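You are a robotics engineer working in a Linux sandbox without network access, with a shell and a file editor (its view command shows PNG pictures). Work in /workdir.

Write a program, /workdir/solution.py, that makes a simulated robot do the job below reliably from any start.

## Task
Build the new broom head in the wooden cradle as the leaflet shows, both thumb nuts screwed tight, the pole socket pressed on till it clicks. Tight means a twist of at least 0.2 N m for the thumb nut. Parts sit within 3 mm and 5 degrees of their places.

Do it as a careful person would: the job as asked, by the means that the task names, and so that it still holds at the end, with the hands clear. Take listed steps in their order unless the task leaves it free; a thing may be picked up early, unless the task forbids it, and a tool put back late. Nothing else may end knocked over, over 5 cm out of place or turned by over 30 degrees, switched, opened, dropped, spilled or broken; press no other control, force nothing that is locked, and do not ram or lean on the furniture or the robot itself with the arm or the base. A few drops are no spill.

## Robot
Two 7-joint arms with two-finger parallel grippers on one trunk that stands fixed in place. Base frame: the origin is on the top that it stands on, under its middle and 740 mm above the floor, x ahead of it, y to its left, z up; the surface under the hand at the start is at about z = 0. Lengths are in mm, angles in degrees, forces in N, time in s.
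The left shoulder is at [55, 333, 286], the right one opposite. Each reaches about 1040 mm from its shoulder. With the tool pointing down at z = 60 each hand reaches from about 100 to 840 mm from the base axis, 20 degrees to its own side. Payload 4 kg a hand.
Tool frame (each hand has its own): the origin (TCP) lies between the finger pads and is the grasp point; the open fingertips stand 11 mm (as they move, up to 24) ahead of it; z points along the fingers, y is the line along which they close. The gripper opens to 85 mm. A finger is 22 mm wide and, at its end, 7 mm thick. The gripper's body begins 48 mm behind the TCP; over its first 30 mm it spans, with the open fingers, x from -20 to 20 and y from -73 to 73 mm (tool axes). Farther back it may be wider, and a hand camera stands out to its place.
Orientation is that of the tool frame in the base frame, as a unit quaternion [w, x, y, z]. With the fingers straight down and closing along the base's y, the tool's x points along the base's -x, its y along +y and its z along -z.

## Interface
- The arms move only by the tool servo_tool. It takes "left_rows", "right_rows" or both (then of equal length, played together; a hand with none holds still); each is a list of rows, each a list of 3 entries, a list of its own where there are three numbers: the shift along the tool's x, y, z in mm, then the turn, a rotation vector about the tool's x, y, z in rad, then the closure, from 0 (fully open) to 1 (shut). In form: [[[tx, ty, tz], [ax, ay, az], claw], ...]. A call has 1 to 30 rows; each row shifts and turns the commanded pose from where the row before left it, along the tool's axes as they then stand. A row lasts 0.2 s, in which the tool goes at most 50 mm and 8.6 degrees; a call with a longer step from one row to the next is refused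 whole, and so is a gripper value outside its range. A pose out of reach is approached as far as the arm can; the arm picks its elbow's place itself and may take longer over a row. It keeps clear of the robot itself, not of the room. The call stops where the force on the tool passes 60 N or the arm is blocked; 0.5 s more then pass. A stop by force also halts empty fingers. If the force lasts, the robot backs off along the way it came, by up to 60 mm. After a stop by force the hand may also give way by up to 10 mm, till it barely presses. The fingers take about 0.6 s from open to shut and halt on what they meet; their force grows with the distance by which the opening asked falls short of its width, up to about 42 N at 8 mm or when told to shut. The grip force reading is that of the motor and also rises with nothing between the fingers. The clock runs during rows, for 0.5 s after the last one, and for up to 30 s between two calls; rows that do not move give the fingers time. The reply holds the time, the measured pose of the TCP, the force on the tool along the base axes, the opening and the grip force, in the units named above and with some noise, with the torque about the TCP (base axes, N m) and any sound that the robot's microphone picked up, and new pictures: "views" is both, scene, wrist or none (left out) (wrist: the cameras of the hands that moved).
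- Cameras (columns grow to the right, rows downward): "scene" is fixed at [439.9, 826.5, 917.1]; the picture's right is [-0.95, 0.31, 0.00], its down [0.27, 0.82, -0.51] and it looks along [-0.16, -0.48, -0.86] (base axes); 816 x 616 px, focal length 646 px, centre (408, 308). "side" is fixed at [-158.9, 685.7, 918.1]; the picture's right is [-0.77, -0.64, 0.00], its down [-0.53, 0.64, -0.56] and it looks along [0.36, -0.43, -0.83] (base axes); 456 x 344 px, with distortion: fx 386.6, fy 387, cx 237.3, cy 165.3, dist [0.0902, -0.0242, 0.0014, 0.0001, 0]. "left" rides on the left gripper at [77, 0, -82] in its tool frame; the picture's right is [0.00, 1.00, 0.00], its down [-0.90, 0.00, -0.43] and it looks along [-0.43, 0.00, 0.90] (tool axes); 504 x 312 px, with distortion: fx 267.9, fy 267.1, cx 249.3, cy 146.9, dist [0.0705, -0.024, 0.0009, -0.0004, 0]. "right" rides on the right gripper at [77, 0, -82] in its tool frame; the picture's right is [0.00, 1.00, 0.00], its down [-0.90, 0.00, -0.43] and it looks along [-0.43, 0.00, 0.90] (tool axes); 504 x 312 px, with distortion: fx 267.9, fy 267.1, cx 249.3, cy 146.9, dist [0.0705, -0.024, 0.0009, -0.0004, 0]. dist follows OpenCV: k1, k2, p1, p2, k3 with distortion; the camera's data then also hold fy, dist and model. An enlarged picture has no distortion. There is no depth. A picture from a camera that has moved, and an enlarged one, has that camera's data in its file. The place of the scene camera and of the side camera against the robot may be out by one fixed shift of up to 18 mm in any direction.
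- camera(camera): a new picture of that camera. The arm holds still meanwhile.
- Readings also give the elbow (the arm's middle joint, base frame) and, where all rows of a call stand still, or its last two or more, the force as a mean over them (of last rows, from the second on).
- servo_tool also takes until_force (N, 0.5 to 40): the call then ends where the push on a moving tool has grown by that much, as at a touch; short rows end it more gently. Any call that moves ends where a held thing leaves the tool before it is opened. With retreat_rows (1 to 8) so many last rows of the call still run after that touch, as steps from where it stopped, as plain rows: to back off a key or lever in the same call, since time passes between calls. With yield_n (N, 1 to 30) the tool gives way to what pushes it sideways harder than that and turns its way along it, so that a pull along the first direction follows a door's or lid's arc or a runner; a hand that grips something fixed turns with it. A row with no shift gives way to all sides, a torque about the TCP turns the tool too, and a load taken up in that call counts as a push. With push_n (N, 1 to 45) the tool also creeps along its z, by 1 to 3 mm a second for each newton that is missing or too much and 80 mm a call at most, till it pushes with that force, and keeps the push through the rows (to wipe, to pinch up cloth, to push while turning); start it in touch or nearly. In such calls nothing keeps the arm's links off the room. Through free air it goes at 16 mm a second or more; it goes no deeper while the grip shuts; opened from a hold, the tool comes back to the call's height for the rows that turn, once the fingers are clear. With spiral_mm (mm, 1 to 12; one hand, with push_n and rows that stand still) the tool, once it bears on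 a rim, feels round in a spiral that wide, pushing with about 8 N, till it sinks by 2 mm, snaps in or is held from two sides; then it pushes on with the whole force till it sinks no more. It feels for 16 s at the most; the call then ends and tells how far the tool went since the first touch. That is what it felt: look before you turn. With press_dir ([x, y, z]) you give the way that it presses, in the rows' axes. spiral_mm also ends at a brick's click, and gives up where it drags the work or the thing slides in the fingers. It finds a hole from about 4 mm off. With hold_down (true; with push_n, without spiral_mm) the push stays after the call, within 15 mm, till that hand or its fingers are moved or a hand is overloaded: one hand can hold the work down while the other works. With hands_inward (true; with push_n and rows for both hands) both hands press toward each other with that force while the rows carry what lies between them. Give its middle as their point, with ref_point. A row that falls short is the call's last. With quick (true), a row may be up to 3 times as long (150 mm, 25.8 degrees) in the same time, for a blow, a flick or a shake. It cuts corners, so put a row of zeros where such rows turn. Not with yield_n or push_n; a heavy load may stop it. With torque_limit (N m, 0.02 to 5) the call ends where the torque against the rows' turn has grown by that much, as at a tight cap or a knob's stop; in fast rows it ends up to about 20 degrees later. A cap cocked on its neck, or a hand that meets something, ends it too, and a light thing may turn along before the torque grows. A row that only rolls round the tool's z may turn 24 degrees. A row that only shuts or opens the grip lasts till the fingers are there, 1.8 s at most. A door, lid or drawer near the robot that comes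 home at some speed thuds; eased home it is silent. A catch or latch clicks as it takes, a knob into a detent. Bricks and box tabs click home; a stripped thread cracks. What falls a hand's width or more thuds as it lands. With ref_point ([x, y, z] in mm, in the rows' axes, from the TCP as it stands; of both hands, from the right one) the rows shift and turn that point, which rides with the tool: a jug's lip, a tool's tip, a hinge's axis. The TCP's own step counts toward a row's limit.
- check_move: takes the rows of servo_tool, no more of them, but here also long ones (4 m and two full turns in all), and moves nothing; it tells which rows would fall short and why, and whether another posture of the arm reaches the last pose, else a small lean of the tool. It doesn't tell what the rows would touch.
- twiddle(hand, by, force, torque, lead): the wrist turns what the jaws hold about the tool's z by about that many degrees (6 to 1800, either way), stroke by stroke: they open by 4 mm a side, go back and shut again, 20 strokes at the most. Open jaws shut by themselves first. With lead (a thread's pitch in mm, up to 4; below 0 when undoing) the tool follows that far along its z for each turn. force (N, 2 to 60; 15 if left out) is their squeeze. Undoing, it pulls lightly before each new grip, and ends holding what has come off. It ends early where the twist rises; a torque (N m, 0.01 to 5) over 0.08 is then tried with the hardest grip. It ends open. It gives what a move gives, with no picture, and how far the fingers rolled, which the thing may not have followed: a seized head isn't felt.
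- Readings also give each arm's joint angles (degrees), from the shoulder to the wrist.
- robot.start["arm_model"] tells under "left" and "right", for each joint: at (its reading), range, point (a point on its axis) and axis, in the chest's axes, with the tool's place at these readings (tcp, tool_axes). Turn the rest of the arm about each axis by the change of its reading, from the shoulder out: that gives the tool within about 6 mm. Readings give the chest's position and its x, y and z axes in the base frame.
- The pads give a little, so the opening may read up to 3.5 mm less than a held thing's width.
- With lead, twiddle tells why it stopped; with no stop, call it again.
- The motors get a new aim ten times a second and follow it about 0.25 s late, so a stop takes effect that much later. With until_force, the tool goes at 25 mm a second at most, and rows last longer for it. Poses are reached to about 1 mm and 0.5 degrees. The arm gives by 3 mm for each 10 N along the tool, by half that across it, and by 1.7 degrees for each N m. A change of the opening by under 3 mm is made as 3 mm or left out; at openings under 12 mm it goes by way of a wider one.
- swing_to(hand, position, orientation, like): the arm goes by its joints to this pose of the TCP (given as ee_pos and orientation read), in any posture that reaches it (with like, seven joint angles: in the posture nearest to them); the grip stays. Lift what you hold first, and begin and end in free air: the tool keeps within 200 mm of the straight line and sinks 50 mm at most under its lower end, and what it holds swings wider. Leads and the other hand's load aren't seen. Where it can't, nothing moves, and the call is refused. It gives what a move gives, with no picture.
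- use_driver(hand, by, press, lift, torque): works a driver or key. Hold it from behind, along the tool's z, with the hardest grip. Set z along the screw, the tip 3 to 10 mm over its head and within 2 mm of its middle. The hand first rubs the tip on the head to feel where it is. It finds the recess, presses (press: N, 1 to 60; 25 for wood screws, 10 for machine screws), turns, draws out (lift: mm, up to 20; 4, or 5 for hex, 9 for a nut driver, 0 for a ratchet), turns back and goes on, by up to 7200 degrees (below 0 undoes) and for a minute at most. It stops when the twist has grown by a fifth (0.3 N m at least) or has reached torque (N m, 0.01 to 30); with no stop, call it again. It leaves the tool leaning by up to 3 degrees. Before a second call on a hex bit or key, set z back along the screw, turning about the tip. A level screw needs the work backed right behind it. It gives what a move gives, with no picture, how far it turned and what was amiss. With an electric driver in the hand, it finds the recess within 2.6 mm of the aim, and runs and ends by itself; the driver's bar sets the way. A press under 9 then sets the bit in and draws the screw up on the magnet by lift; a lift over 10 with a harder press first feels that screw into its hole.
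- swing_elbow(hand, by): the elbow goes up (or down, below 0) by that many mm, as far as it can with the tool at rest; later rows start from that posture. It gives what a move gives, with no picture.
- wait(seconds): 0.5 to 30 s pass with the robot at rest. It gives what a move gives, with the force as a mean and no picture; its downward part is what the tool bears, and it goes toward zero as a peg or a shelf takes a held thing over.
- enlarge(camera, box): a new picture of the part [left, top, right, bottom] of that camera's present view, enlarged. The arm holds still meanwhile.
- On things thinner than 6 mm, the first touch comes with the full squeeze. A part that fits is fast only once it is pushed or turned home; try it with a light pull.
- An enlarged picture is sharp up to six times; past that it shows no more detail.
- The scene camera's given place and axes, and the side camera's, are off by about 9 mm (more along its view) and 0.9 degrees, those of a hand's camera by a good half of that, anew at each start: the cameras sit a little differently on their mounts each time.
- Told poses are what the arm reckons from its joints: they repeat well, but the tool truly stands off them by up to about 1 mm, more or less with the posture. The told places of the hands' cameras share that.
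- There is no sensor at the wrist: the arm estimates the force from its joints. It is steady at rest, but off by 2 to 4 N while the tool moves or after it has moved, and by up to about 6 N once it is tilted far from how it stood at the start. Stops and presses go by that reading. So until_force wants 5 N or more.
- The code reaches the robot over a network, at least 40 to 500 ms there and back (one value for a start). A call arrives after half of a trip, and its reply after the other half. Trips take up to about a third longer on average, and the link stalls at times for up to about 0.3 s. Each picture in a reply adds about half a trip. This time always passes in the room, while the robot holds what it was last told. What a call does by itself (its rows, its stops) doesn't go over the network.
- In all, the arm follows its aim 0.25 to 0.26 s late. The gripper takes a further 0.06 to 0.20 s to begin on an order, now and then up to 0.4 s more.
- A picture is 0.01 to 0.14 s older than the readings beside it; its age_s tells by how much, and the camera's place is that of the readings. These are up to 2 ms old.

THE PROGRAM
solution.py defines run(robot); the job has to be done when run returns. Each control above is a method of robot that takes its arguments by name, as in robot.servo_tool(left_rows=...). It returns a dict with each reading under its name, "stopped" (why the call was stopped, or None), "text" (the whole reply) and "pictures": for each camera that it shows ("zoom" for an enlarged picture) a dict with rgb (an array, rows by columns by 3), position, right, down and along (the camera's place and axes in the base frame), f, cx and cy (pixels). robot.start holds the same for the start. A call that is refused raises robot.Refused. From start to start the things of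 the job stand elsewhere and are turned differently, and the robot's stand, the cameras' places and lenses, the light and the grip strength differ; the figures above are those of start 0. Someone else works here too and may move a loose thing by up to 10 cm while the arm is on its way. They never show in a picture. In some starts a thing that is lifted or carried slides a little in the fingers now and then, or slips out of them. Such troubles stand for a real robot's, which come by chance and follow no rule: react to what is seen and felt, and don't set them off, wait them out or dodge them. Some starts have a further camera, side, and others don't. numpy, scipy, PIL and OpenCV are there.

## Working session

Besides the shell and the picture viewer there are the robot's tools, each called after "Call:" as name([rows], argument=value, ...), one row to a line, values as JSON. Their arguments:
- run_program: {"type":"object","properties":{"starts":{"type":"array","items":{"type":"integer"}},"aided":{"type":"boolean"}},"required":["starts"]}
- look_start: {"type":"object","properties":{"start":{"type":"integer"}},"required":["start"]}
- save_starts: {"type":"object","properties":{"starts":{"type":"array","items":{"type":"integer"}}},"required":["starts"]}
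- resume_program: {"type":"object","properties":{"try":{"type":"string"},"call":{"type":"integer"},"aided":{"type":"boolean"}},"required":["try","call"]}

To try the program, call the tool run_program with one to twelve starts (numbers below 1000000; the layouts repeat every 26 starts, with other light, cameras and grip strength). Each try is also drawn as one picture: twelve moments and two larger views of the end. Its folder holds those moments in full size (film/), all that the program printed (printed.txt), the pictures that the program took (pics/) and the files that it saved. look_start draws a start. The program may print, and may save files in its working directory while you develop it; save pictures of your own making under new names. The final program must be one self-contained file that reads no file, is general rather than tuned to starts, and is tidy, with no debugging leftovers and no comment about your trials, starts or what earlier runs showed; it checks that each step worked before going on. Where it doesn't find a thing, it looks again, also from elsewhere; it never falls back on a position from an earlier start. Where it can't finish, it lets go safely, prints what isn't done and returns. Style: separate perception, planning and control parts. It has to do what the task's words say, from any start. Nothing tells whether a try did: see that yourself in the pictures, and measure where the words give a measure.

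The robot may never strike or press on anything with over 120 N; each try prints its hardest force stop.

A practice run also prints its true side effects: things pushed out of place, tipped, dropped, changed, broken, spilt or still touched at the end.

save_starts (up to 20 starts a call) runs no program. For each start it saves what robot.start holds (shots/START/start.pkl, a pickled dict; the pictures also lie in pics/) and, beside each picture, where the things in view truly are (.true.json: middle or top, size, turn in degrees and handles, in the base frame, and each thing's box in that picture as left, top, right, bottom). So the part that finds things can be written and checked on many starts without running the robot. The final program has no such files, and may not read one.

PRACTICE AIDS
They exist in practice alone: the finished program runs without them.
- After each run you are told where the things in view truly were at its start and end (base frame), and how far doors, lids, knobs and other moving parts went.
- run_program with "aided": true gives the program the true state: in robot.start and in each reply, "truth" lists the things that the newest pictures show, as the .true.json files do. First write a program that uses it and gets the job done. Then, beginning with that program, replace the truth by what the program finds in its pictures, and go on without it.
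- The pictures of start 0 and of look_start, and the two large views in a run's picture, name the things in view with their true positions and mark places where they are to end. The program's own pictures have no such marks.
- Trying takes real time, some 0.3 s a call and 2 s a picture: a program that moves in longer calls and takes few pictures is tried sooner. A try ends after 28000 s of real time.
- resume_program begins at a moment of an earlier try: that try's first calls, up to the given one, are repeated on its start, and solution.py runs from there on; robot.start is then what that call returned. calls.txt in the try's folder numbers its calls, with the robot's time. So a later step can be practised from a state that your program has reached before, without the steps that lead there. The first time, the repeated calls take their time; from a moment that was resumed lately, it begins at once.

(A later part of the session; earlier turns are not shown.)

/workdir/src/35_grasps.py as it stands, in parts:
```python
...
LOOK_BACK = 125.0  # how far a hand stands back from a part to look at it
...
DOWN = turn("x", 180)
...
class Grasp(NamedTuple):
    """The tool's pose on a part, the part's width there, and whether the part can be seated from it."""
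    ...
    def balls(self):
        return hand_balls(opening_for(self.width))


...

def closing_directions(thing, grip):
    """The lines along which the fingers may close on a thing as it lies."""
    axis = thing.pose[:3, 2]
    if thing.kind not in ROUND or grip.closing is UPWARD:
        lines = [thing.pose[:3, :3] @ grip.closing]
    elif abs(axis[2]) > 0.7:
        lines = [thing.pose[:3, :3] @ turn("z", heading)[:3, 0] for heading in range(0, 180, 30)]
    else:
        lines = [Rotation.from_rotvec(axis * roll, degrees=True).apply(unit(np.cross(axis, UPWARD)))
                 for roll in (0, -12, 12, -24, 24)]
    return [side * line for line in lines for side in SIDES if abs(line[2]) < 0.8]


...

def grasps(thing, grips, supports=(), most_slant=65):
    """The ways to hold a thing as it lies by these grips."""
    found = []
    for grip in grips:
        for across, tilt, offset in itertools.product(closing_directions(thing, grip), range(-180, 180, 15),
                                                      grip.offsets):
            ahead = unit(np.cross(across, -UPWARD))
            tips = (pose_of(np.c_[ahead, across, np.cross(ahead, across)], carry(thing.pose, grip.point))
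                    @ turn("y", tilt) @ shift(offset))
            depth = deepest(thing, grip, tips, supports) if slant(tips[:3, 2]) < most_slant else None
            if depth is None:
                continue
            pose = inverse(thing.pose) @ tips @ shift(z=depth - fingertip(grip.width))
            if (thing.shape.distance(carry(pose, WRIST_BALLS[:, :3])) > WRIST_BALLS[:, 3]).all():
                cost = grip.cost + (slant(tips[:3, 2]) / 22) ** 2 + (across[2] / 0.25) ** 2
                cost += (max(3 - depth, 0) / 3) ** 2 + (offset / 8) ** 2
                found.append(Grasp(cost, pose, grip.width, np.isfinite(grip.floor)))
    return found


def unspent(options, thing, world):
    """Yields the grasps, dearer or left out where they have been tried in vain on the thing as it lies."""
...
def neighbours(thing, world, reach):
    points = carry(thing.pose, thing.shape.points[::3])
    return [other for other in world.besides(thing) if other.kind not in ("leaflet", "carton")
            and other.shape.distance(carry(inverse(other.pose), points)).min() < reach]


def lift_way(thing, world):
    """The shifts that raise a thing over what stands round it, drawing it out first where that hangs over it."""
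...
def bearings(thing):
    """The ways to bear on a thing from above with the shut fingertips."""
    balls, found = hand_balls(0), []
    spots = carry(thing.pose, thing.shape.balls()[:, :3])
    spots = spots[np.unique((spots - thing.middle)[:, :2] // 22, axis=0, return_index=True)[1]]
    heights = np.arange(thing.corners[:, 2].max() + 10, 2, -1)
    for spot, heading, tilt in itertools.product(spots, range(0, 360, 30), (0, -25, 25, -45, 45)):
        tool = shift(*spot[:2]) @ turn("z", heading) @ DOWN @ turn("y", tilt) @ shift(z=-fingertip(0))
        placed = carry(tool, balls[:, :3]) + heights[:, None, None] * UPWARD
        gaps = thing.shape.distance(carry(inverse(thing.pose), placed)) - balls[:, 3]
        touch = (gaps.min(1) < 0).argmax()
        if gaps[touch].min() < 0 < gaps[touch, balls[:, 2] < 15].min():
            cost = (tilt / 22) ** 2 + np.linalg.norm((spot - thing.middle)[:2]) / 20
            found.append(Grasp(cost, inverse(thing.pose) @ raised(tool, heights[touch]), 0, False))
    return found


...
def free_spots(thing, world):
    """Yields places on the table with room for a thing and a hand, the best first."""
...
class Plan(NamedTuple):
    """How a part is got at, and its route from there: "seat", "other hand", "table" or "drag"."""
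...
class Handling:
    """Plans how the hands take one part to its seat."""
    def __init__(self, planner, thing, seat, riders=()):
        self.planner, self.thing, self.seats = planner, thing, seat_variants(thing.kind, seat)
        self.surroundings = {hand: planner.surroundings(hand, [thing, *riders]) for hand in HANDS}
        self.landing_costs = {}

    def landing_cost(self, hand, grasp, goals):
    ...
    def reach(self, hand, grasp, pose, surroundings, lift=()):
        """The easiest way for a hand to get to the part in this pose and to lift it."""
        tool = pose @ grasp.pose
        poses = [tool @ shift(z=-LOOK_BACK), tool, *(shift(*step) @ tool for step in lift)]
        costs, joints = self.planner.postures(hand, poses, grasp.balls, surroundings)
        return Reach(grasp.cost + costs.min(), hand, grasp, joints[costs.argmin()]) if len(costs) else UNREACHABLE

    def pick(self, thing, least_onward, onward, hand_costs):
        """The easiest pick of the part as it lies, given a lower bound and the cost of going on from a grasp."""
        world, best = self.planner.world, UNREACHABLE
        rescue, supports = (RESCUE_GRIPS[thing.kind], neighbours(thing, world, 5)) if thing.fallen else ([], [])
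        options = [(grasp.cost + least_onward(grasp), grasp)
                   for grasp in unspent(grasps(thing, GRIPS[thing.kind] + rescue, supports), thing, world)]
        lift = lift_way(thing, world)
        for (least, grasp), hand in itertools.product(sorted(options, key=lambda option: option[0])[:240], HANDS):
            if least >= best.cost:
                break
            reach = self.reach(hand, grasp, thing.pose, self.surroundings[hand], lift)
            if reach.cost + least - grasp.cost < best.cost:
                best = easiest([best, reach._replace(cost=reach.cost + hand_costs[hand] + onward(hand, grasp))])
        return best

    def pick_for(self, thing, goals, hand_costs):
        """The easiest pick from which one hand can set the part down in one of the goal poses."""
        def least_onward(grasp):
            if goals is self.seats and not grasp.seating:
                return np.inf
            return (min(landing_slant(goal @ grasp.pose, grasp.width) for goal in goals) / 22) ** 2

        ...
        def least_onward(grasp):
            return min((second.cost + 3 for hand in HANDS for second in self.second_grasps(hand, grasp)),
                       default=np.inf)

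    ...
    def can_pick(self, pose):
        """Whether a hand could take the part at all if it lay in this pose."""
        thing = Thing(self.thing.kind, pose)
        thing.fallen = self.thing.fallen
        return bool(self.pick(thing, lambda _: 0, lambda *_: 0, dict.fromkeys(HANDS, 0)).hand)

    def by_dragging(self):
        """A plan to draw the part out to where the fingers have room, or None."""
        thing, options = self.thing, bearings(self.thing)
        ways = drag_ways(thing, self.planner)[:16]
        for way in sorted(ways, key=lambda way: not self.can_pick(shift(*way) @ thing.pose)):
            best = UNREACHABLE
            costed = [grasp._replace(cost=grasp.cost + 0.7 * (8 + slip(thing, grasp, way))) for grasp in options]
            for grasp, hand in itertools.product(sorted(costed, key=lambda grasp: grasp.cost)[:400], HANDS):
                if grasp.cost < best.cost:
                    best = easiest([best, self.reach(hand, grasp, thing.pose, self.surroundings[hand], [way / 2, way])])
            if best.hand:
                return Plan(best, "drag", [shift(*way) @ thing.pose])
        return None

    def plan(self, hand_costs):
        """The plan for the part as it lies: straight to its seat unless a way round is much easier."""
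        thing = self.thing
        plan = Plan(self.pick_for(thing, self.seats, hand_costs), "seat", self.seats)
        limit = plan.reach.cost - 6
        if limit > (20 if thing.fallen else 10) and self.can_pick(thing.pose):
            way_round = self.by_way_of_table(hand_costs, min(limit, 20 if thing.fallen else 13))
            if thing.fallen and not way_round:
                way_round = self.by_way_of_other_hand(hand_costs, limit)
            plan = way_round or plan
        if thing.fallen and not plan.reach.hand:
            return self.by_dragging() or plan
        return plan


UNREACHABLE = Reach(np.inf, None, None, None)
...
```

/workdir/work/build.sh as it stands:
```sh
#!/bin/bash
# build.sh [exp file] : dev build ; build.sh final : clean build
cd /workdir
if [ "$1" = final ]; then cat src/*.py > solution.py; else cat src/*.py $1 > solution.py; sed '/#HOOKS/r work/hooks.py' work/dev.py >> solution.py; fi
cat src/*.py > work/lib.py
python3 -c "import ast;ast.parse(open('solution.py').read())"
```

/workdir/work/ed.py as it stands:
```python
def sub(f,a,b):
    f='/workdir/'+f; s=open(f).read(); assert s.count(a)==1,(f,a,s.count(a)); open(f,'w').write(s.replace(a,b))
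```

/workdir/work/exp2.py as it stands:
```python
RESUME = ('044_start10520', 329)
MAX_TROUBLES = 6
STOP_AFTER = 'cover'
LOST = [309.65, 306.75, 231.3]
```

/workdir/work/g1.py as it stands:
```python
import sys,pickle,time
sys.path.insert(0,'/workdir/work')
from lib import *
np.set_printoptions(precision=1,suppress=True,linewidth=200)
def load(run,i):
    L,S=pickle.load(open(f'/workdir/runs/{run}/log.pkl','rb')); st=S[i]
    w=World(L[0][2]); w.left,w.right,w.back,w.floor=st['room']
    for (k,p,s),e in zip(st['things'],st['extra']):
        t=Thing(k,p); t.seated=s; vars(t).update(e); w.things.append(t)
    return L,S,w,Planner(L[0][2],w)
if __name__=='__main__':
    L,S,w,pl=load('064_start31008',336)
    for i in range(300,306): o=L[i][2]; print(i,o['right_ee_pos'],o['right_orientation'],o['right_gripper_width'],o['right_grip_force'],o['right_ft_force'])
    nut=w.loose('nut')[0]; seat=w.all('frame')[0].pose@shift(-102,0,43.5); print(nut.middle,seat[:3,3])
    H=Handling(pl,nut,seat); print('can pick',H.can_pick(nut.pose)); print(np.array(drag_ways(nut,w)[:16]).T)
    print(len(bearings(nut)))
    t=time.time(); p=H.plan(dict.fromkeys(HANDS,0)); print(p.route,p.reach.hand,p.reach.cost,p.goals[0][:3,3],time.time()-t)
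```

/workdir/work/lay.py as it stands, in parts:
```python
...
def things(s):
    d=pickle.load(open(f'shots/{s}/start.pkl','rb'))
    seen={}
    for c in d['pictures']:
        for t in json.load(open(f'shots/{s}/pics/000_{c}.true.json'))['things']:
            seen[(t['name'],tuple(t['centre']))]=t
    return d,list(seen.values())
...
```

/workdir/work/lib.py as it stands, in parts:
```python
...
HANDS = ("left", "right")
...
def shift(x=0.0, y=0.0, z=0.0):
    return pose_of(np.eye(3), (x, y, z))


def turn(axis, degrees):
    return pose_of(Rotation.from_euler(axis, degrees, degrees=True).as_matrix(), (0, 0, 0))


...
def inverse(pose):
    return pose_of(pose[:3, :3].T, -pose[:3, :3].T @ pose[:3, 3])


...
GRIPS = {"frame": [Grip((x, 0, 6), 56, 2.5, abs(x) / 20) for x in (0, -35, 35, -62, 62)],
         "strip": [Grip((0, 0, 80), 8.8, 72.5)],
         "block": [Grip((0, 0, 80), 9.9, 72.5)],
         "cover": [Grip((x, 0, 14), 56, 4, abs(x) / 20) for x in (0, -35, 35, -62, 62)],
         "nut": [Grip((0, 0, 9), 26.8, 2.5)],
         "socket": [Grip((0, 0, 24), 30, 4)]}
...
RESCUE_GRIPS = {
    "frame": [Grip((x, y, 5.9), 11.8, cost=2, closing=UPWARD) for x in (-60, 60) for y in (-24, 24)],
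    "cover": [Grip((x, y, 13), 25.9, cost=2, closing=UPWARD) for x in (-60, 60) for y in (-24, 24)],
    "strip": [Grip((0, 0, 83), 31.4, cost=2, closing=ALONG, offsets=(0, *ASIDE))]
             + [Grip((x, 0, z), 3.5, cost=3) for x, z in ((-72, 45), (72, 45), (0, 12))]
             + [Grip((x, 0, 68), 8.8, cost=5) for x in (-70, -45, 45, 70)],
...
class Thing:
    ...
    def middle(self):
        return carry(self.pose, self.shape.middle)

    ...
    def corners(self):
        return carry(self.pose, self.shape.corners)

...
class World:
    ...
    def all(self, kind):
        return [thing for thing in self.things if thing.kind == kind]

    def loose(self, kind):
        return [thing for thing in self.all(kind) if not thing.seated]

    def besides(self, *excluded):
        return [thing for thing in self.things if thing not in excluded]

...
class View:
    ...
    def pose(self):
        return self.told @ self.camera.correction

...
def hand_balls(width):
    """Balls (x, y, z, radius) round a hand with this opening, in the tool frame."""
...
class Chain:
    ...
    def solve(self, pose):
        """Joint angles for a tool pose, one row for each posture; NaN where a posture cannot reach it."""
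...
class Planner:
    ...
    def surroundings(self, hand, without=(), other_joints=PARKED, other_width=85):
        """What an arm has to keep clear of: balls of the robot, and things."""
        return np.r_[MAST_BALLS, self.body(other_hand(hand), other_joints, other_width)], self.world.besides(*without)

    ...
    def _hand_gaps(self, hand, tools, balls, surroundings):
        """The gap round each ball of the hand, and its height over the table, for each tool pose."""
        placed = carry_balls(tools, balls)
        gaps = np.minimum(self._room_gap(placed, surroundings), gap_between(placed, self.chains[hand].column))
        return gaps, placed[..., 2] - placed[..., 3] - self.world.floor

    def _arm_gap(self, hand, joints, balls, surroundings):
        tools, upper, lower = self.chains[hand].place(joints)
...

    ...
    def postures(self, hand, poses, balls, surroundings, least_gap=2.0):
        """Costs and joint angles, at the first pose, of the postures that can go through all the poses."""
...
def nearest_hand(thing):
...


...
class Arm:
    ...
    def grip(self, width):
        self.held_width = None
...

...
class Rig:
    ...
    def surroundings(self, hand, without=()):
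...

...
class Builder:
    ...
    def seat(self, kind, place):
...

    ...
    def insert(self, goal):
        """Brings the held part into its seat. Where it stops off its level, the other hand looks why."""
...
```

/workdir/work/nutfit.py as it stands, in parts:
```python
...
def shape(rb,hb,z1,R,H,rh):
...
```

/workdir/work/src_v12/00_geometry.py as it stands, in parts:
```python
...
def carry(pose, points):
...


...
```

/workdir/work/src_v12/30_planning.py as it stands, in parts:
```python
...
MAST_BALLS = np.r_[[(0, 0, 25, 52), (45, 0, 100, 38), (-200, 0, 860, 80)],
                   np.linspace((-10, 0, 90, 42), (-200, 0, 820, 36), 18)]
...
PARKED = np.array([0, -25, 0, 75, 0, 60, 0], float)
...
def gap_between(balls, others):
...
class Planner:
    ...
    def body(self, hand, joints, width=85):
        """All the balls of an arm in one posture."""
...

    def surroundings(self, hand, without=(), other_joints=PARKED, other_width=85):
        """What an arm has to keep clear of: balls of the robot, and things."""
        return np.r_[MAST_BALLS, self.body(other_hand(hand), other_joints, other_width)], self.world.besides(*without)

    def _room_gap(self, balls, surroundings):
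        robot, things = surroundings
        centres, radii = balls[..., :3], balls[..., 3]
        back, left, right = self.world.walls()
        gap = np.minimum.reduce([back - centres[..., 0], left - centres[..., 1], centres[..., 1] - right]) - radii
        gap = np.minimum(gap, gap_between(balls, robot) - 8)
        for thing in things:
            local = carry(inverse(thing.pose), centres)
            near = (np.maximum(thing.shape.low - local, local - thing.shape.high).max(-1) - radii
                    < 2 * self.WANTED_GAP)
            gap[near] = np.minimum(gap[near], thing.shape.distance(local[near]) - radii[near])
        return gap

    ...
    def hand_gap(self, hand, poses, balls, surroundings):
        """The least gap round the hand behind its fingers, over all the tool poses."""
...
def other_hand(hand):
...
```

```bash
cd /workdir && sed -i 's/drag_ways(nut,w)/drag_ways(nut,pl)/' work/g1.py && python3 work/g1.py | tail -6; tail -n +31 work/fq.py; cat work/lw.py; ls shots | tr '\n' ' '
```

```text
can pick False
[[ -13.9  -20.8   -9.6  -40.   -27.5    9.6   13.9  -15.    -5.2  -60.     5.2  -23.    20.8  -42.1  -61.3  -28.2]
 [ -78.8 -118.2  -54.2  -69.3  -47.6  -54.2  -78.8  -26.   -29.5 -103.9  -29.5  -19.3 -118.2  -35.4  -51.4  -10.3]
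 [   0.     0.     0.     0.     0.     0.     0.     0.     0.     0.     0.     0.     0.     0.     0.     0. ]]
240
seat None inf [200.  108.  117.4] 25.801265954971313
                    if p.route=='table': t.pose=p.goals[0];o+='>';continue
                    o+='H';break
                out.append(o+f' ({time.time()-t0:.0f}s);')
            t.pose=seat;t.seated=True;t.fallen=False
    print(s,*out,flush=True)
"""worlds from the truth of saved starts"""
from pv import *
def truth_world(s):
    st=pickle.load(open(f'/workdir/shots/{s}/start.pkl','rb'));seen={}
    for f in glob.glob(f'/workdir/shots/{s}/pics/*.true.json'):
        d=json.load(open(f))
        for t in (d if isinstance(d,list) else d['things']): seen[(t['name'],tuple(t['centre']))]=t
    w=World(st);w.floor=0
    for t in seen.values():
        if t['name'] in KIND: w.things.append(Thing(KIND[t['name']],rest_pose(KIND[t['name']],*t['centre'][:2],t.get('yaw',t.get('turn'))+90*(KIND[t['name']]=='socket'))))
    return st,w
def full_world(s):
    st,w=truth_world(s)
    A=s in (0,2,4,8,9,10,16,17)
    c=w.all('carton')[0].middle[:2] if w.all('carton') else np.array([660,-130 if A else -530])
    if s==19: c=np.array([610,-480])
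    if s==10: c=np.array([630,-200])
    if not w.all('carton'): w.things.append(Thing('carton',rest_pose('carton',*c,-96)))
    w.things.append(Thing('cradle',rest_pose('cradle',c[0]-360,c[1]+440,-90)))
    w.back=c[0]+80-25; w.right=c[1]-290+20; w.left=c[1]+1110-20
    return st,w
def seats(w,kind):
    base,places=SEATS[kind]
    b=[t for t in w.all(base) if t.seated or base=='cradle'][0]
    return [b.pose@shift(*p) for p in places]
if __name__=='__main__':
  for s in range(20):
    st,w=full_world(s);pl=Planner(st,w);out=[];t0=time.time()
    for kind in SEATS:
        for seat in seats(w,kind):
            t=(w.loose(kind)or[None])[0]
            if t is None: out.append(kind+'?');continue
            p=Handling(pl,t,seat).plan(dict(left=0,right=0))
            if p.route=='table': g=p.goals;out.append(f'VIA{g[0][:2,3].round()}{yaw(g[0],kind):.0f}:{p.reach.hand[0]}{p.reach.cost:.1f}');t.pose=g[0];p=Handling(pl,t,seat).plan(dict(left=0,right=0));assert p.route=='seat'
            b=p.reach
            if b.hand:
                tilt=slant((t.pose@b.grasp.pose)[:3,2])
                out.append(f'{kind[:2]}:{b.hand[0]}{b.cost:.1f}'+(f'/{tilt:.0f}' if tilt>1 else ''))
            else: out.append(f'{kind}:NONE{t.middle[:2].round()}')
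            t.pose=seat;t.seated=True
    print(s,*out,round(time.time()-t0))
0 1 10 1040 1041 1042 1043 1044 1045 1046 1047 1048 1049 1050 1051 1052 1053 1054 1055 1056 1057 1058 1059 11 12 13 14 15 16 17 18 19 2 3 4 5 6 7 8 9 
```

```bash
cd /workdir && cat > work/g2.py <<'E'
from g1 import *
L,S,w,pl=load('064_start31008',336)
nut=w.loose('nut')[0]; seat=w.all('frame')[0].pose@shift(102,0,43.5); H=Handling(pl,nut,seat)
print(pl.chains['left'].column[0], seat[:3,3])
way=np.array([-13.9,-78.8,0]); ok=[]
for off in ((0,0),(4,-5),(7,-9)):
  for heading,tilt in itertools.product(range(0,360,15),(0,-15,15,-25,25,-35,35,-45,45)):
    tool=shift(*(nut.middle[:2]+off),17)@turn('z',heading)@DOWN@turn('y',tilt)@shift(z=-24)
    g=Grasp(0,inverse(nut.pose)@tool,0,False)
    for h in HANDS:
        r=H.reach(h,g,nut.pose,H.surroundings[h],[way/2,way])
        c=pl.postures(h,[tool@shift(z=-125),tool,shift(*way)@tool],hand_balls(0),H.surroundings[h])[0]
        if r.hand or len(c): ok.append((off,heading,tilt,h[0],round(r.cost,1),round(c.min(),1)))
print(len(ok)); print(*ok,sep='\n')
E
cd work && python3 g2.py | sed 's/np.float64//g' | head -60
```

```text
[ 59.8 329.9  25.   48. ] [200.4 312.  117.4]
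0
```

```bash
cd /workdir && cat > work/g2.py <<'E'
from g1 import *
L,S,w,pl=load('064_start31008',336)
nut=w.loose('nut')[0]; seat=w.all('frame')[0].pose@shift(102,0,43.5); H=Handling(pl,nut,seat)
way=np.array([-13.9,-78.8,0]); ok=[]
for width in (0,43):
 for h in HANDS:
  ok=[];balls=hand_balls(width)
  for off in ((0,0),(4,-5),(7,-9)):
   for heading,tilt in itertools.product(range(0,360,15),(0,-15,15,-25,25,-35,35,-45,45)):
    tool=shift(*(nut.middle[:2]+off),17 if width==0 else 6)@turn('z',heading)@DOWN@turn('y',tilt)@shift(z=-24)
    poses=np.array([tool@shift(z=-125),tool])
    gaps,hts=pl._hand_gaps(h,poses,balls,H.surroundings[h]); f=balls[:,2]>-45
    J=np.array([pl.chains[h].solve(p) for p in poses]); n=np.isfinite(J).all((0,2))
    ag=pl._arm_gap(h,J[:,n].reshape(-1,7),balls,H.surroundings[h])[0].reshape(2,-1).min(0).max() if n.any() else -99
    ok.append((round(min(gaps.min(),ag),1),off,heading,tilt,gaps[:,f].min(1),gaps[:,~f].min(1),n.sum(),round(ag,1)))
  print(width,h,*sorted(ok,key=lambda o:-o[0])[:6],sep='\n')
E
cd work && python3 g2.py | sed 's/np.float64//g;s/np.int64//g;s/array//g' | head -60; grep -h REFUSED ../runs/0[3-6]*/notes.txt | sed 's/.*} //' | cut -c1-170 | sed 's/[0-9.-]\+/N/g' | sort | uniq -c | sort -rn | head
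```

```text
0
left
((-0.6), (7, -9), 90, 35, ([39.3, 15.8]), ([44.9, -0.6]), (12), (57.1))
((-5.6), (4, -5), 90, 35, ([42.3, 10.8]), ([49.1, -5.6]), (8), (50.1))
((-7.2), (4, -5), 105, 35, ([26.5, 11.4]), ([41.1, -7.2]), (12), (57.9))
((-10.2), (0, 0), 75, 45, ([81.,  5.]), ([-10.2,  -0.3]), (26), (45.7))
((-10.3), (7, -9), 105, 35, ([24.7, 16.4]), ([ 41.1, -10.3]), (12), (61.7))
((-12.4), (0, 0), 105, 35, ([30.5,  5.1]), ([ 41.1, -12.4]), (10), (52.4))
0
right
((7.5), (7, -9), 255, -35, ([66.5,  7.5]), ([ 7.6, 17.6]), (43), (78.5))
((6.7), (7, -9), 255, -25, ([50.2,  6.7]), ([47.3,  7.7]), (42), (110.6))
((2.5), (4, -5), 255, -35, ([62.1,  2.5]), ([ 8.1, 20.6]), (44), (75.7))
((2.0), (7, -9), 270, -25, ([47.4,  6.8]), ([54.7,  2. ]), (43), (94.8))
((1.8), (4, -5), 270, -25, ([50.4,  1.8]), ([50.,  5.]), (44), (97.3))
((1.7), (4, -5), 255, -25, ([45.7,  1.7]), ([42.9,  2.8]), (42), (109.0))
43
left
((-8.1), (4, -5), 90, 35, ([25.7,  3.9]), ([38.1, -8.1]), (10), (55.6))
((-8.1), (7, -9), 90, 35, ([25.7,  8.5]), ([38.1, -8.1]), (13), (60.8))
((-10.2), (4, -5), 105, 35, ([14.2, 10.4]), ([ 33. , -10.2]), (13), (61.5))
((-10.4), (4, -5), 75, 45, ([ 1. , -0.6]), ([ -8.5, -10.4]), (25), (47.4))
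((-11.9), (7, -9), 75, 45, ([-0.3,  4. ]), ([ -5.6, -11.9]), (26), (49.8))
((-13.2), (7, -9), 105, 35, ([11.2, 10.4]), ([ 33.1, -13.2]), (13), (65.3))
43
right
((-1.0), (7, -9), 270, -25, ([30., -1.]), ([50.6, -1. ]), (45), (96.2))
((-4.8), (0, 0), 285, -25, ([24.2, -4.8]), ([41.8, -2.4]), (41), (98.6))
((-5.3), (7, -9), 255, -35, ([45.9, -5.3]), ([ 5.9, 14.7]), (43), (75.5))
((-5.6), (4, -5), 270, -25, ([30. , -5.6]), ([51.4,  0.6]), (45), (97.3))
((-6.5), (4, -5), 285, -25, ([21.2,  0.9]), ([41.8, -6.5]), (42), (97.9))
((-6.5), (7, -9), 255, -25, ([41.2, -6.5]), ([49.7,  0.7]), (42), (108.7))
     45 it found no way there; nothing moved
```

```bash
cd /workdir && python3 - <<'E'
import sys; sys.path.insert(0,'work')
from ed import sub
sub('src/30_planning.py','''    def surroundings(self, hand, without=(), other_joints=PARKED, other_width=85):
        """What an arm has to keep clear of: balls of the robot, and things."""
        return np.r_[MAST_BALLS, self.body(other_hand(hand), other_joints, other_width)], self.world.besides(*without)
''','''    def surroundings(self, hand, without=(), other_joints=PARKED, other_width=85, margin=8):
        """What an arm has to keep clear of: balls of the robot, grown by a margin, and things."""
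        robot = np.r_[MAST_BALLS, self.body(other_hand(hand), other_joints, other_width)]
        return robot + (0, 0, 0, margin), self.world.besides(*without)
''')
sub('src/30_planning.py','gap_between(balls, robot) - 8)','gap_between(balls, robot))')
sub('src/35_grasps.py','''        self.surroundings = {hand: planner.surroundings(hand, [thing, *riders]) for hand in HANDS}
''','''        self.surroundings = {hand: planner.surroundings(hand, [thing, *riders], margin=1 if thing.fallen else 8)
                             for hand in HANDS}
''')
sub('src/35_grasps.py','''    spots = carry(thing.pose, thing.shape.balls()[:, :3])
    spots = spots[np.unique((spots - thing.middle)[:, :2] // 22, axis=0, return_index=True)[1]]
''','''    spots = carry(thing.pose, thing.shape.balls()[:, :3])
    spots = spots[np.unique((spots - thing.middle)[:, :2] // 22, axis=0, return_index=True)[1]]
''')
sub('src/35_grasps.py','range(0, 360, 30), (0, -25, 25, -45, 45)):','range(0, 360, 15), (0, -18, 18, -32, 32, -45, 45)):')
sub('src/35_grasps.py','''        thing, options = self.thing, bearings(self.thing)
''','''        thing = self.thing
        options = [grasp for grasp in bearings(thing) if any(
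            self.planner.hand_gap(hand, [thing.pose @ grasp.pose], grasp.balls, self.surroundings[hand]) > 2
            for hand in HANDS)]
''')
E
work/build.sh work/exp0.py; grep -n "def balls" -A14 src/00_geometry.py; cat > work/g3.py <<'E'
from g1 import *
L,S,w,pl=load('064_start31008',336)
nut=w.loose('nut')[0]; seat=w.all('frame')[0].pose@shift(102,0,43.5)
print(nut.shape.balls())
for i in range(4):
    H=Handling(pl,nut,seat); t=time.time(); c=H.can_pick(nut.pose); p=H.plan(dict.fromkeys(HANDS,0)); print(c,p.route,p.reach.hand,p.reach.cost,p.goals[0][:3,3],time.time()-t)
    if p.reach.hand: T=nut.pose@p.reach.grasp.pose; print(carry(T,[0,0,24])-nut.middle,T[:3,2])
    nut.pose=nut.pose@turn('z',7.5)
E
cd work; python3 g3.py
```

```text
195:    def balls(self, spacing=14.0):
196-        """Balls (x, y, z, radius) that about fill the shape."""
197-        size = self.high - self.low
198-        radius = min(size.min() / 2, spacing * 0.6)
199-        axes = [np.linspace(low + radius, high - radius, int(np.ceil((high - low - 2 * radius) / spacing)) + 1)
200-                for low, high in zip(self.low, self.high)]
201-        grid = np.array(list(itertools.product(*axes)))
202-        grid = grid[self.distance(grid) < radius * 0.7]
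203-        return np.c_[grid, np.full(len(grid), radius)]
204-
205-
[[-5.3 -5.3  8.   8. ]
 [-5.3  5.3  8.   8. ]
 [ 5.3 -5.3  8.   8. ]
 [ 5.3  5.3  8.   8. ]]
False drag right 13.181818990532566 [ 67.7 232.1  16.4] 19.667964458465576
[ 2.  -7.2  7. ] [ 0.1  0.5 -0.8]
False drag right 13.45133736365693 [ 67.7 232.1  16.4] 19.23936629295349
[ 1.1 -7.4  7. ] [ 0.1  0.5 -0.8]
False drag right 13.714732768943177 [ 67.7 232.1  16.4] 19.375601530075073
[ 0.1 -7.5  7. ] [ 0.1  0.5 -0.8]
False drag right 13.963967032756663 [ 67.7 232.1  16.4] 19.279367446899414
[-0.9 -7.4  7. ] [ 0.1  0.5 -0.8]
```

```bash
cd /workdir && printf "MAX_TROUBLES = 5\nRESUME = ('064_start31008', 335)\nSKIP_NUTS = 1\nSTOP_AFTER = 'socket'\n" > work/exp2.py && work/build.sh work/exp2.py
```

```text
(no output)
```

Call:
resume_program(try="064_start31008", call=335, aided=true)

```text
start 31008: the program ran to its end; ended at 1939 s after 407 calls; force stops 0; side effects: none; picture: runs/065_start31008/film.png
truly, at the start (base frame, mm): slotted frame middle [313.0, 194.0, 25.0], turned -92.0 degrees; bristle block middle [55.0, 571.0, 50.0], turned -55.0 degrees; bristle block middle [101.0, 604.0, 50.0], turned -55.0 degrees; bristle block middle [113.0, 490.0, 50.0], turned -55.0 degrees; bristle block middle [159.0, 522.0, 50.0], turned -55.0 degrees; squeegee strip middle [310.0, 463.0, 50.0], turned -101.0 degrees; head cover middle [145.0, -17.0, 23.0], turned 119.0 degrees; thumb nut middle [281.0, -173.0, 8.0], turned -24.0 degrees; thumb nut middle [68.0, 241.0, 8.0], turned 2.0 degrees; pole socket middle [113.0, -186.0, 15.0], turned -114.0 degrees; leaflet middle [518.0, 196.0, 133.0], turned -88.0 degrees; bristle holder middle [107.0, 547.0, 18.0], turned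 -55.0 degrees; refill carton middle [560.0, -230.0, 60.0], turned -96.0 degrees
truly, at the end (base frame, mm): 
While fitting the nut: no nut was found that a hand can take.
While fitting the nut: no nut was found that a hand can take.
While fitting the nut: no nut was found that a hand can take.
Stopped because the nut could not be brought to its place. Not done: nut, socket.
```

```bash
cd /workdir && cut -c1-210 runs/065_start31008/notes.txt | head -70
```

```text
[335] plan drag right 13.2 w0 17s
[343] inspect nut r True sup 0.76 mid [ 96.4 279.2   8.4] moved [ 1.3 -0.1  0.   0.   0.   0. ] TRUE-EST [-1.4  0.8 -0.4] tilt 180/180
[346] inspect nut r True sup 0.75 mid [ 96.4 279.6   8.4] moved [-0.2 -0.3 -0.   0.   0.   0. ] TRUE-EST [-1.4  0.4 -0.4] tilt 180/180
[347]    811s/36 servo r [88.4, 237.6, 74.4] w 0.0 j7 -107.0 F[0.1, -0.1, 1.4] M[-0.07, -0.13, -0.1]  
[348]    812s/36 servo r [92.4, 252.4, 48.8] w 0.0 j7 -109.5 F[1.4, 1.0, 0.2] M[-0.13, 0.21, -0.02]  
[349]    815s/38 servo r [95.6, 260.5, 36.4] w 0.0 j7 -110.2 F[0.3, 0.8, 0.2] M[-0.2, -0.01, 0.01] {'until_force': 6} stopped in row 11 (right hand): the force on the tool changed by as much as was asked; the c
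[350]    816s/39 servo r [96.2, 260.7, 35.8] w 0.0 j7 -111.1 F[0.9, 0.0, 4.3] M[-0.16, 0.02, 0.01]  
[351]    819s/41 servo r [66.6, 212.4, 32.5] w 0.0 j7 -122.8 F[1.6, 1.1, 0.5] M[-0.12, 0.03, -0.09] {'until_force': 18} 
[373] make_sure [ 98.3 278.1   8.5] -> 0.81 [ 95.2 282.4   8.2]
[373] find_fallen nut True
[373] bring ----- seated False h inf real 94
[373] plan drag right 11.8 w0 15s
[380] inspect nut r True sup 0.75 mid [ 96.4 282.4   8.2] moved [-0.6  1.  -0.  -0.   0.  -0. ]
[383] inspect nut r True sup 0.71 mid [ 96.2 282.1   8.2] moved [-0.1 -0.2 -0.  -0.   0.   0. ]
[384]    917s/133 servo r [84.5, 239.2, 73.8] w 0.0 j7 -106.5 F[0.3, 0.3, -0.1] M[0.15, -0.2, 0.02]  
[385]    919s/134 servo r [88.3, 254.5, 49.4] w 0.0 j7 -108.6 F[0.4, 1.4, -0.1] M[-0.13, -0.21, -0.04]  
[386]    922s/136 servo r [91.4, 263.3, 37.0] w 0.0 j7 -110.1 F[0.0, 0.4, 0.4] M[-0.01, -0.29, 0.02] {'until_force': 6} stopped in row 11 (right hand): the force on the tool changed by as much as was asked; the
[387]    923s/137 servo r [91.0, 262.8, 36.6] w 0.0 j7 -111.0 F[-0.2, -0.8, 5.7] M[-0.12, -0.28, -0.09]  
[388]    925s/139 servo r [79.8, 209.4, 33.7] w 0.0 j7 -123.0 F[0.0, 0.8, 0.2] M[-0.18, -0.06, -0.13] {'until_force': 18} 
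[410] make_sure [ 98.3 279.9   9.6] -> 0.80 [ 95.5 282.8   8.3]
[410] find_fallen nut True
[410] bring ----- seated False h inf real 187
[410] plan seat None inf wNone 16s
[410] bring TROUBLE no nut was found that a hand can take
[410] let_go 1
[420] examine cover r True sup 0.65 mid [200.8 210.5 109.3] moved [ 0.4 -0.3  0.7 -0.  -0.1  0.4]
[439] make_sure [ 97.9 283.3   8.2] -> 0.80 [ 95.5 282.7   8.2]
[439] find_fallen nut True
[439] recover 
[439] plan drag right 16.6 w0 15s
[446] inspect nut r True sup 0.75 mid [ 96.3 282.8   8.2] moved [-0.8  0.2  0.  -0.  -0.   0. ]
[449] inspect nut r True sup 0.72 mid [ 96.  282.2   8.2] moved [ 0.3 -0.6 -0.  -0.  -0.   0. ]
[450]    1102s/295 servo r [82.5, 243.6, 81.0] w 0.0 j7 68.8 F[-0.1, 0.3, 1.9] M[-0.06, -0.1, 0.08]  
[451]    1104s/295 servo r [89.8, 257.0, 55.9] w 0.0 j7 66.3 F[0.8, 0.9, 0.8] M[-0.14, -0.07, 0.05]  
[452]    1107s/297 servo r [94.2, 264.5, 41.6] w 0.0 j7 64.9 F[0.8, 0.2, 0.9] M[0.13, -0.09, -0.13] {'until_force': 6} 
[453]    1108s/298 servo r [92.6, 261.2, 44.9] w 0.0 j7 64.7 F[0.5, 0.8, 0.5] M[0.02, -0.15, 0.0]  
[454]    1111s/299 servo r [81.6, 207.8, 44.8] w 0.0 j7 51.1 F[-1.7, 0.7, 0.9] M[-0.11, -0.19, -0.31] {'until_force': 18} 
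[477] make_sure [ 97.9 278.7  10.7] -> 0.86 [ 95.4 282.5   8.5]
[477] find_fallen nut True
[477] bring ----- seated False h inf real 343
[477] plan seat None inf wNone 17s
[477] bring TROUBLE no nut was found that a hand can take
[477] let_go 1
[488] examine cover r True sup 0.67 mid [200.4 210.6 109.2] moved [ 0.5  0.2  0.6  0.  -0.1  0.3]
[507] make_sure [ 97.9 283.2   8.2] -> 0.77 [ 95.5 282.8   8.5]
[507] find_fallen nut True
[507] recover 
[507] plan drag right 13.3 w0 16s
[513] inspect nut r True sup 0.72 mid [ 96.8 283.2   8.5] moved [ 1.2  0.5 -0.   0.   0.   0. ]
[516] inspect nut r True sup 0.75 mid [ 96.5 282.3   8.5] moved [-0.8  0.5 -0.   0.   0.   0. ]
[517]    1293s/459 servo r [85.2, 239.5, 74.1] w 0.0 j7 -107.4 F[-0.2, 0.5, 0.4] M[-0.02, -0.3, -0.1]  
[518]    1294s/460 servo r [89.6, 254.8, 49.0] w 0.0 j7 -109.7 F[0.5, 1.3, 0.6] M[-0.01, -0.09, 0.12]  
[519]    1297s/462 servo r [91.8, 263.2, 36.5] w 0.0 j7 -110.6 F[0.4, -0.1, 1.6] M[0.01, -0.07, -0.12] {'until_force': 6} stopped in row 10 (right hand): the force on the tool changed by as much as was asked; t
[520]    1298s/463 servo r [91.4, 262.8, 36.0] w 0.0 j7 -110.2 F[1.4, -1.2, 5.5] M[0.0, -0.1, 0.0]  
[521]    1301s/465 servo r [62.8, 215.1, 33.5] w 0.0 j7 -122.1 F[1.3, 0.9, 0.2] M[0.06, 0.16, 0.03] {'until_force': 18} 
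[542] make_sure [ 99.3 279.1   8.4] -> 0.79 [ 95.8 283.1   8.1] TRUE-EST [ 0.2 -0.1 -0.1] tilt 180/180
[542] find_fallen nut True
[542] bring ----- seated False h inf real 520
[542] plan drag right 17.1 w0 16s
[549] inspect nut r True sup 0.72 mid [ 96.8 283.6   8.1] moved [ 0.8  0.7  0.  -0.   0.  -0. ] TRUE-EST [-0.8 -0.6 -0.1] tilt 180/180
[552] inspect nut r True sup 0.72 mid [ 96.5 283.    8.1] moved [-0.6 -0.1 -0.  -0.   0.   0. ] TRUE-EST [-0.5 -0.  -0.1] tilt 180/180
[553]    1400s/563 servo r [81.4, 244.0, 80.9] w 0.0 j7 68.5 F[0.1, 1.0, 0.6] M[-0.09, -0.13, -0.22]  
[554]    1402s/564 servo r [88.4, 257.1, 56.5] w 0.0 j7 66.0 F[-0.1, 0.1, 1.0] M[-0.03, -0.16, -0.28]  
[555]    1405s/566 servo r [93.6, 264.6, 42.4] w 0.0 j7 64.5 F[0.1, 1.7, 1.5] M[-0.33, -0.16, -0.15] {'until_force': 6} 
[556]    1407s/567 servo r [91.2, 260.9, 45.6] w 0.0 j7 64.4 F[0.4, 1.3, -0.5] M[0.04, -0.31, -0.15]  
[557]    1410s/569 servo r [80.7, 207.0, 45.5] w 0.0 j7 50.8 F[-0.2, 1.7, -1.0] M[0.01, -0.27, -0.18] {'until_force': 18} 
[581] make_sure [ 98.3 280.6   7.4] -> 0.79 [ 95.7 283.1   8.3] TRUE-EST [ 0.3 -0.1 -0.3] tilt 180/180
[581] find_fallen nut True
[581] bring ----- seated False h inf real 615
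[581] plan drag right 11.6 w0 16s
```

```bash
cd /workdir && python3 - <<'E'
import sys; sys.path.insert(0,'work')
from ed import sub
G='src/35_grasps.py'
sub(G,'''def closing_directions(thing, grip):
    """The lines along which the fingers may close on a thing as it lies."""''','''def closing_directions(thing, grip, step):
    """The lines along which the fingers may close on a thing as it lies, some degrees apart."""''')
sub(G,'for heading in range(0, 180, 30)]','for heading in range(0, 180, step)]')
sub(G,'''def grasps(thing, grips, supports=(), most_slant=65):
    """The ways to hold a thing as it lies by these grips."""''','''def grasps(thing, grips, supports=(), most_slant=65, step=15):
    """The ways to hold a thing as it lies by these grips, with tilts a step apart."""''')
sub(G,'''itertools.product(closing_directions(thing, grip), range(-180, 180, 15),
                                                      grip.offsets):''','''itertools.product(closing_directions(thing, grip, 2 * step),
                                                      range(-180, 180, step), grip.offsets):''')
sub(G,'''        self.landing_costs = {}
''','''        self.landing_costs, self.grasp_choices = {}, {}
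''')
sub(G,'''    def pick(self, thing, least_onward, onward, hand_costs):
        """The easiest pick of the part as it lies, given a lower bound and the cost of going on from a grasp."""
        world, best = self.planner.world, UNREACHABLE
        rescue, supports = (RESCUE_GRIPS[thing.kind], neighbours(thing, world, 5)) if thing.fallen else ([], [])
        options = [(grasp.cost + least_onward(grasp), grasp)
                   for grasp in unspent(grasps(thing, GRIPS[thing.kind] + rescue, supports), thing, world)]
        lift = lift_way(thing, world)
''','''    def has_room(self, thing, grasp):
        hand, tool = nearest_hand(thing), thing.pose @ grasp.pose
        return self.planner.hand_gap(hand, [tool, tool @ shift(z=-LOOK_BACK)], grasp.balls, self.surroundings[hand]) > 2

    def grasp_choice(self, thing):
        """The grasps that there is room for as the part lies. In a tight spot they are sought in finer steps."""
        world, key = self.planner.world, thing.pose.tobytes()
        if key not in self.grasp_choices:
            rescue, supports = (RESCUE_GRIPS[thing.kind], neighbours(thing, world, 5)) if thing.fallen else ([], [])
            for step in (15, 5) if thing.fallen and thing is self.thing else (15,):
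                options = unspent(grasps(thing, GRIPS[thing.kind] + rescue, supports, step=step), thing, world)
                self.grasp_choices[key] = [grasp for grasp in options if self.has_room(thing, grasp)]
                if len(self.grasp_choices[key]) > 20:
                    break
        return self.grasp_choices[key]

    def pick(self, thing, least_onward, onward, hand_costs):
        """The easiest pick of the part as it lies, given a lower bound and the cost of going on from a grasp."""
        options = [(grasp.cost + least_onward(grasp), grasp) for grasp in self.grasp_choice(thing)]
        lift, best = lift_way(thing, self.planner.world), UNREACHABLE
''')
sub(G,'''        thing = self.thing
        options = [grasp for grasp in bearings(thing) if any(
            self.planner.hand_gap(hand, [thing.pose @ grasp.pose], grasp.balls, self.surroundings[hand]) > 2
            for hand in HANDS)]
''','''        thing = self.thing
        options = [grasp for grasp in bearings(thing) if self.has_room(thing, grasp)]
''')
sub(G,'''    def by_dragging(self):
''','''    def by_lifting_out(self, hand_costs):
        """A plan to set the part down just as it lies where the fingers have room, or None."""
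        thing = self.thing
        for x, y in free_spots(thing, self.planner.world):
            level = shift(*-thing.middle[:2], -thing.corners[:, 2].min()) @ thing.pose
            goals = [shift(x, y) @ turn("z", heading) @ level for heading in range(0, 360, 45)]
            reach = self.pick_for(thing, goals, hand_costs)
            if reach.hand:
                return Plan(reach, "table", goals)
        return None

    def by_dragging(self):
''')
sub(G,'return self.by_dragging() or plan','return self.by_lifting_out(hand_costs) or self.by_dragging() or plan')
E
work/build.sh work/exp2.py; awk 'length>120' src/*.py; sed -i 's/^for i in range(4):/for i,pos in enumerate([(95.2,279.7),(95.5,282.8)]):\n    nut.pose[:2,3]=pos/; s/print(c,/print(c,len(H.grasp_choice(nut)),/' work/g3.py; cd work; python3 g3.py | tail -n +5
```

```text
False 10 drag right 13.181863870999228 [ 67.7 232.1  16.4] 18.686140775680542
[ 2.  -7.2  7. ] [ 0.1  0.5 -0.8]
False 3 drag right 12.846064895914829 [ 68.  235.2  16.4] 18.35057306289673
[ 1.1 -7.4  7. ] [ 0.1  0.5 -0.8]
```

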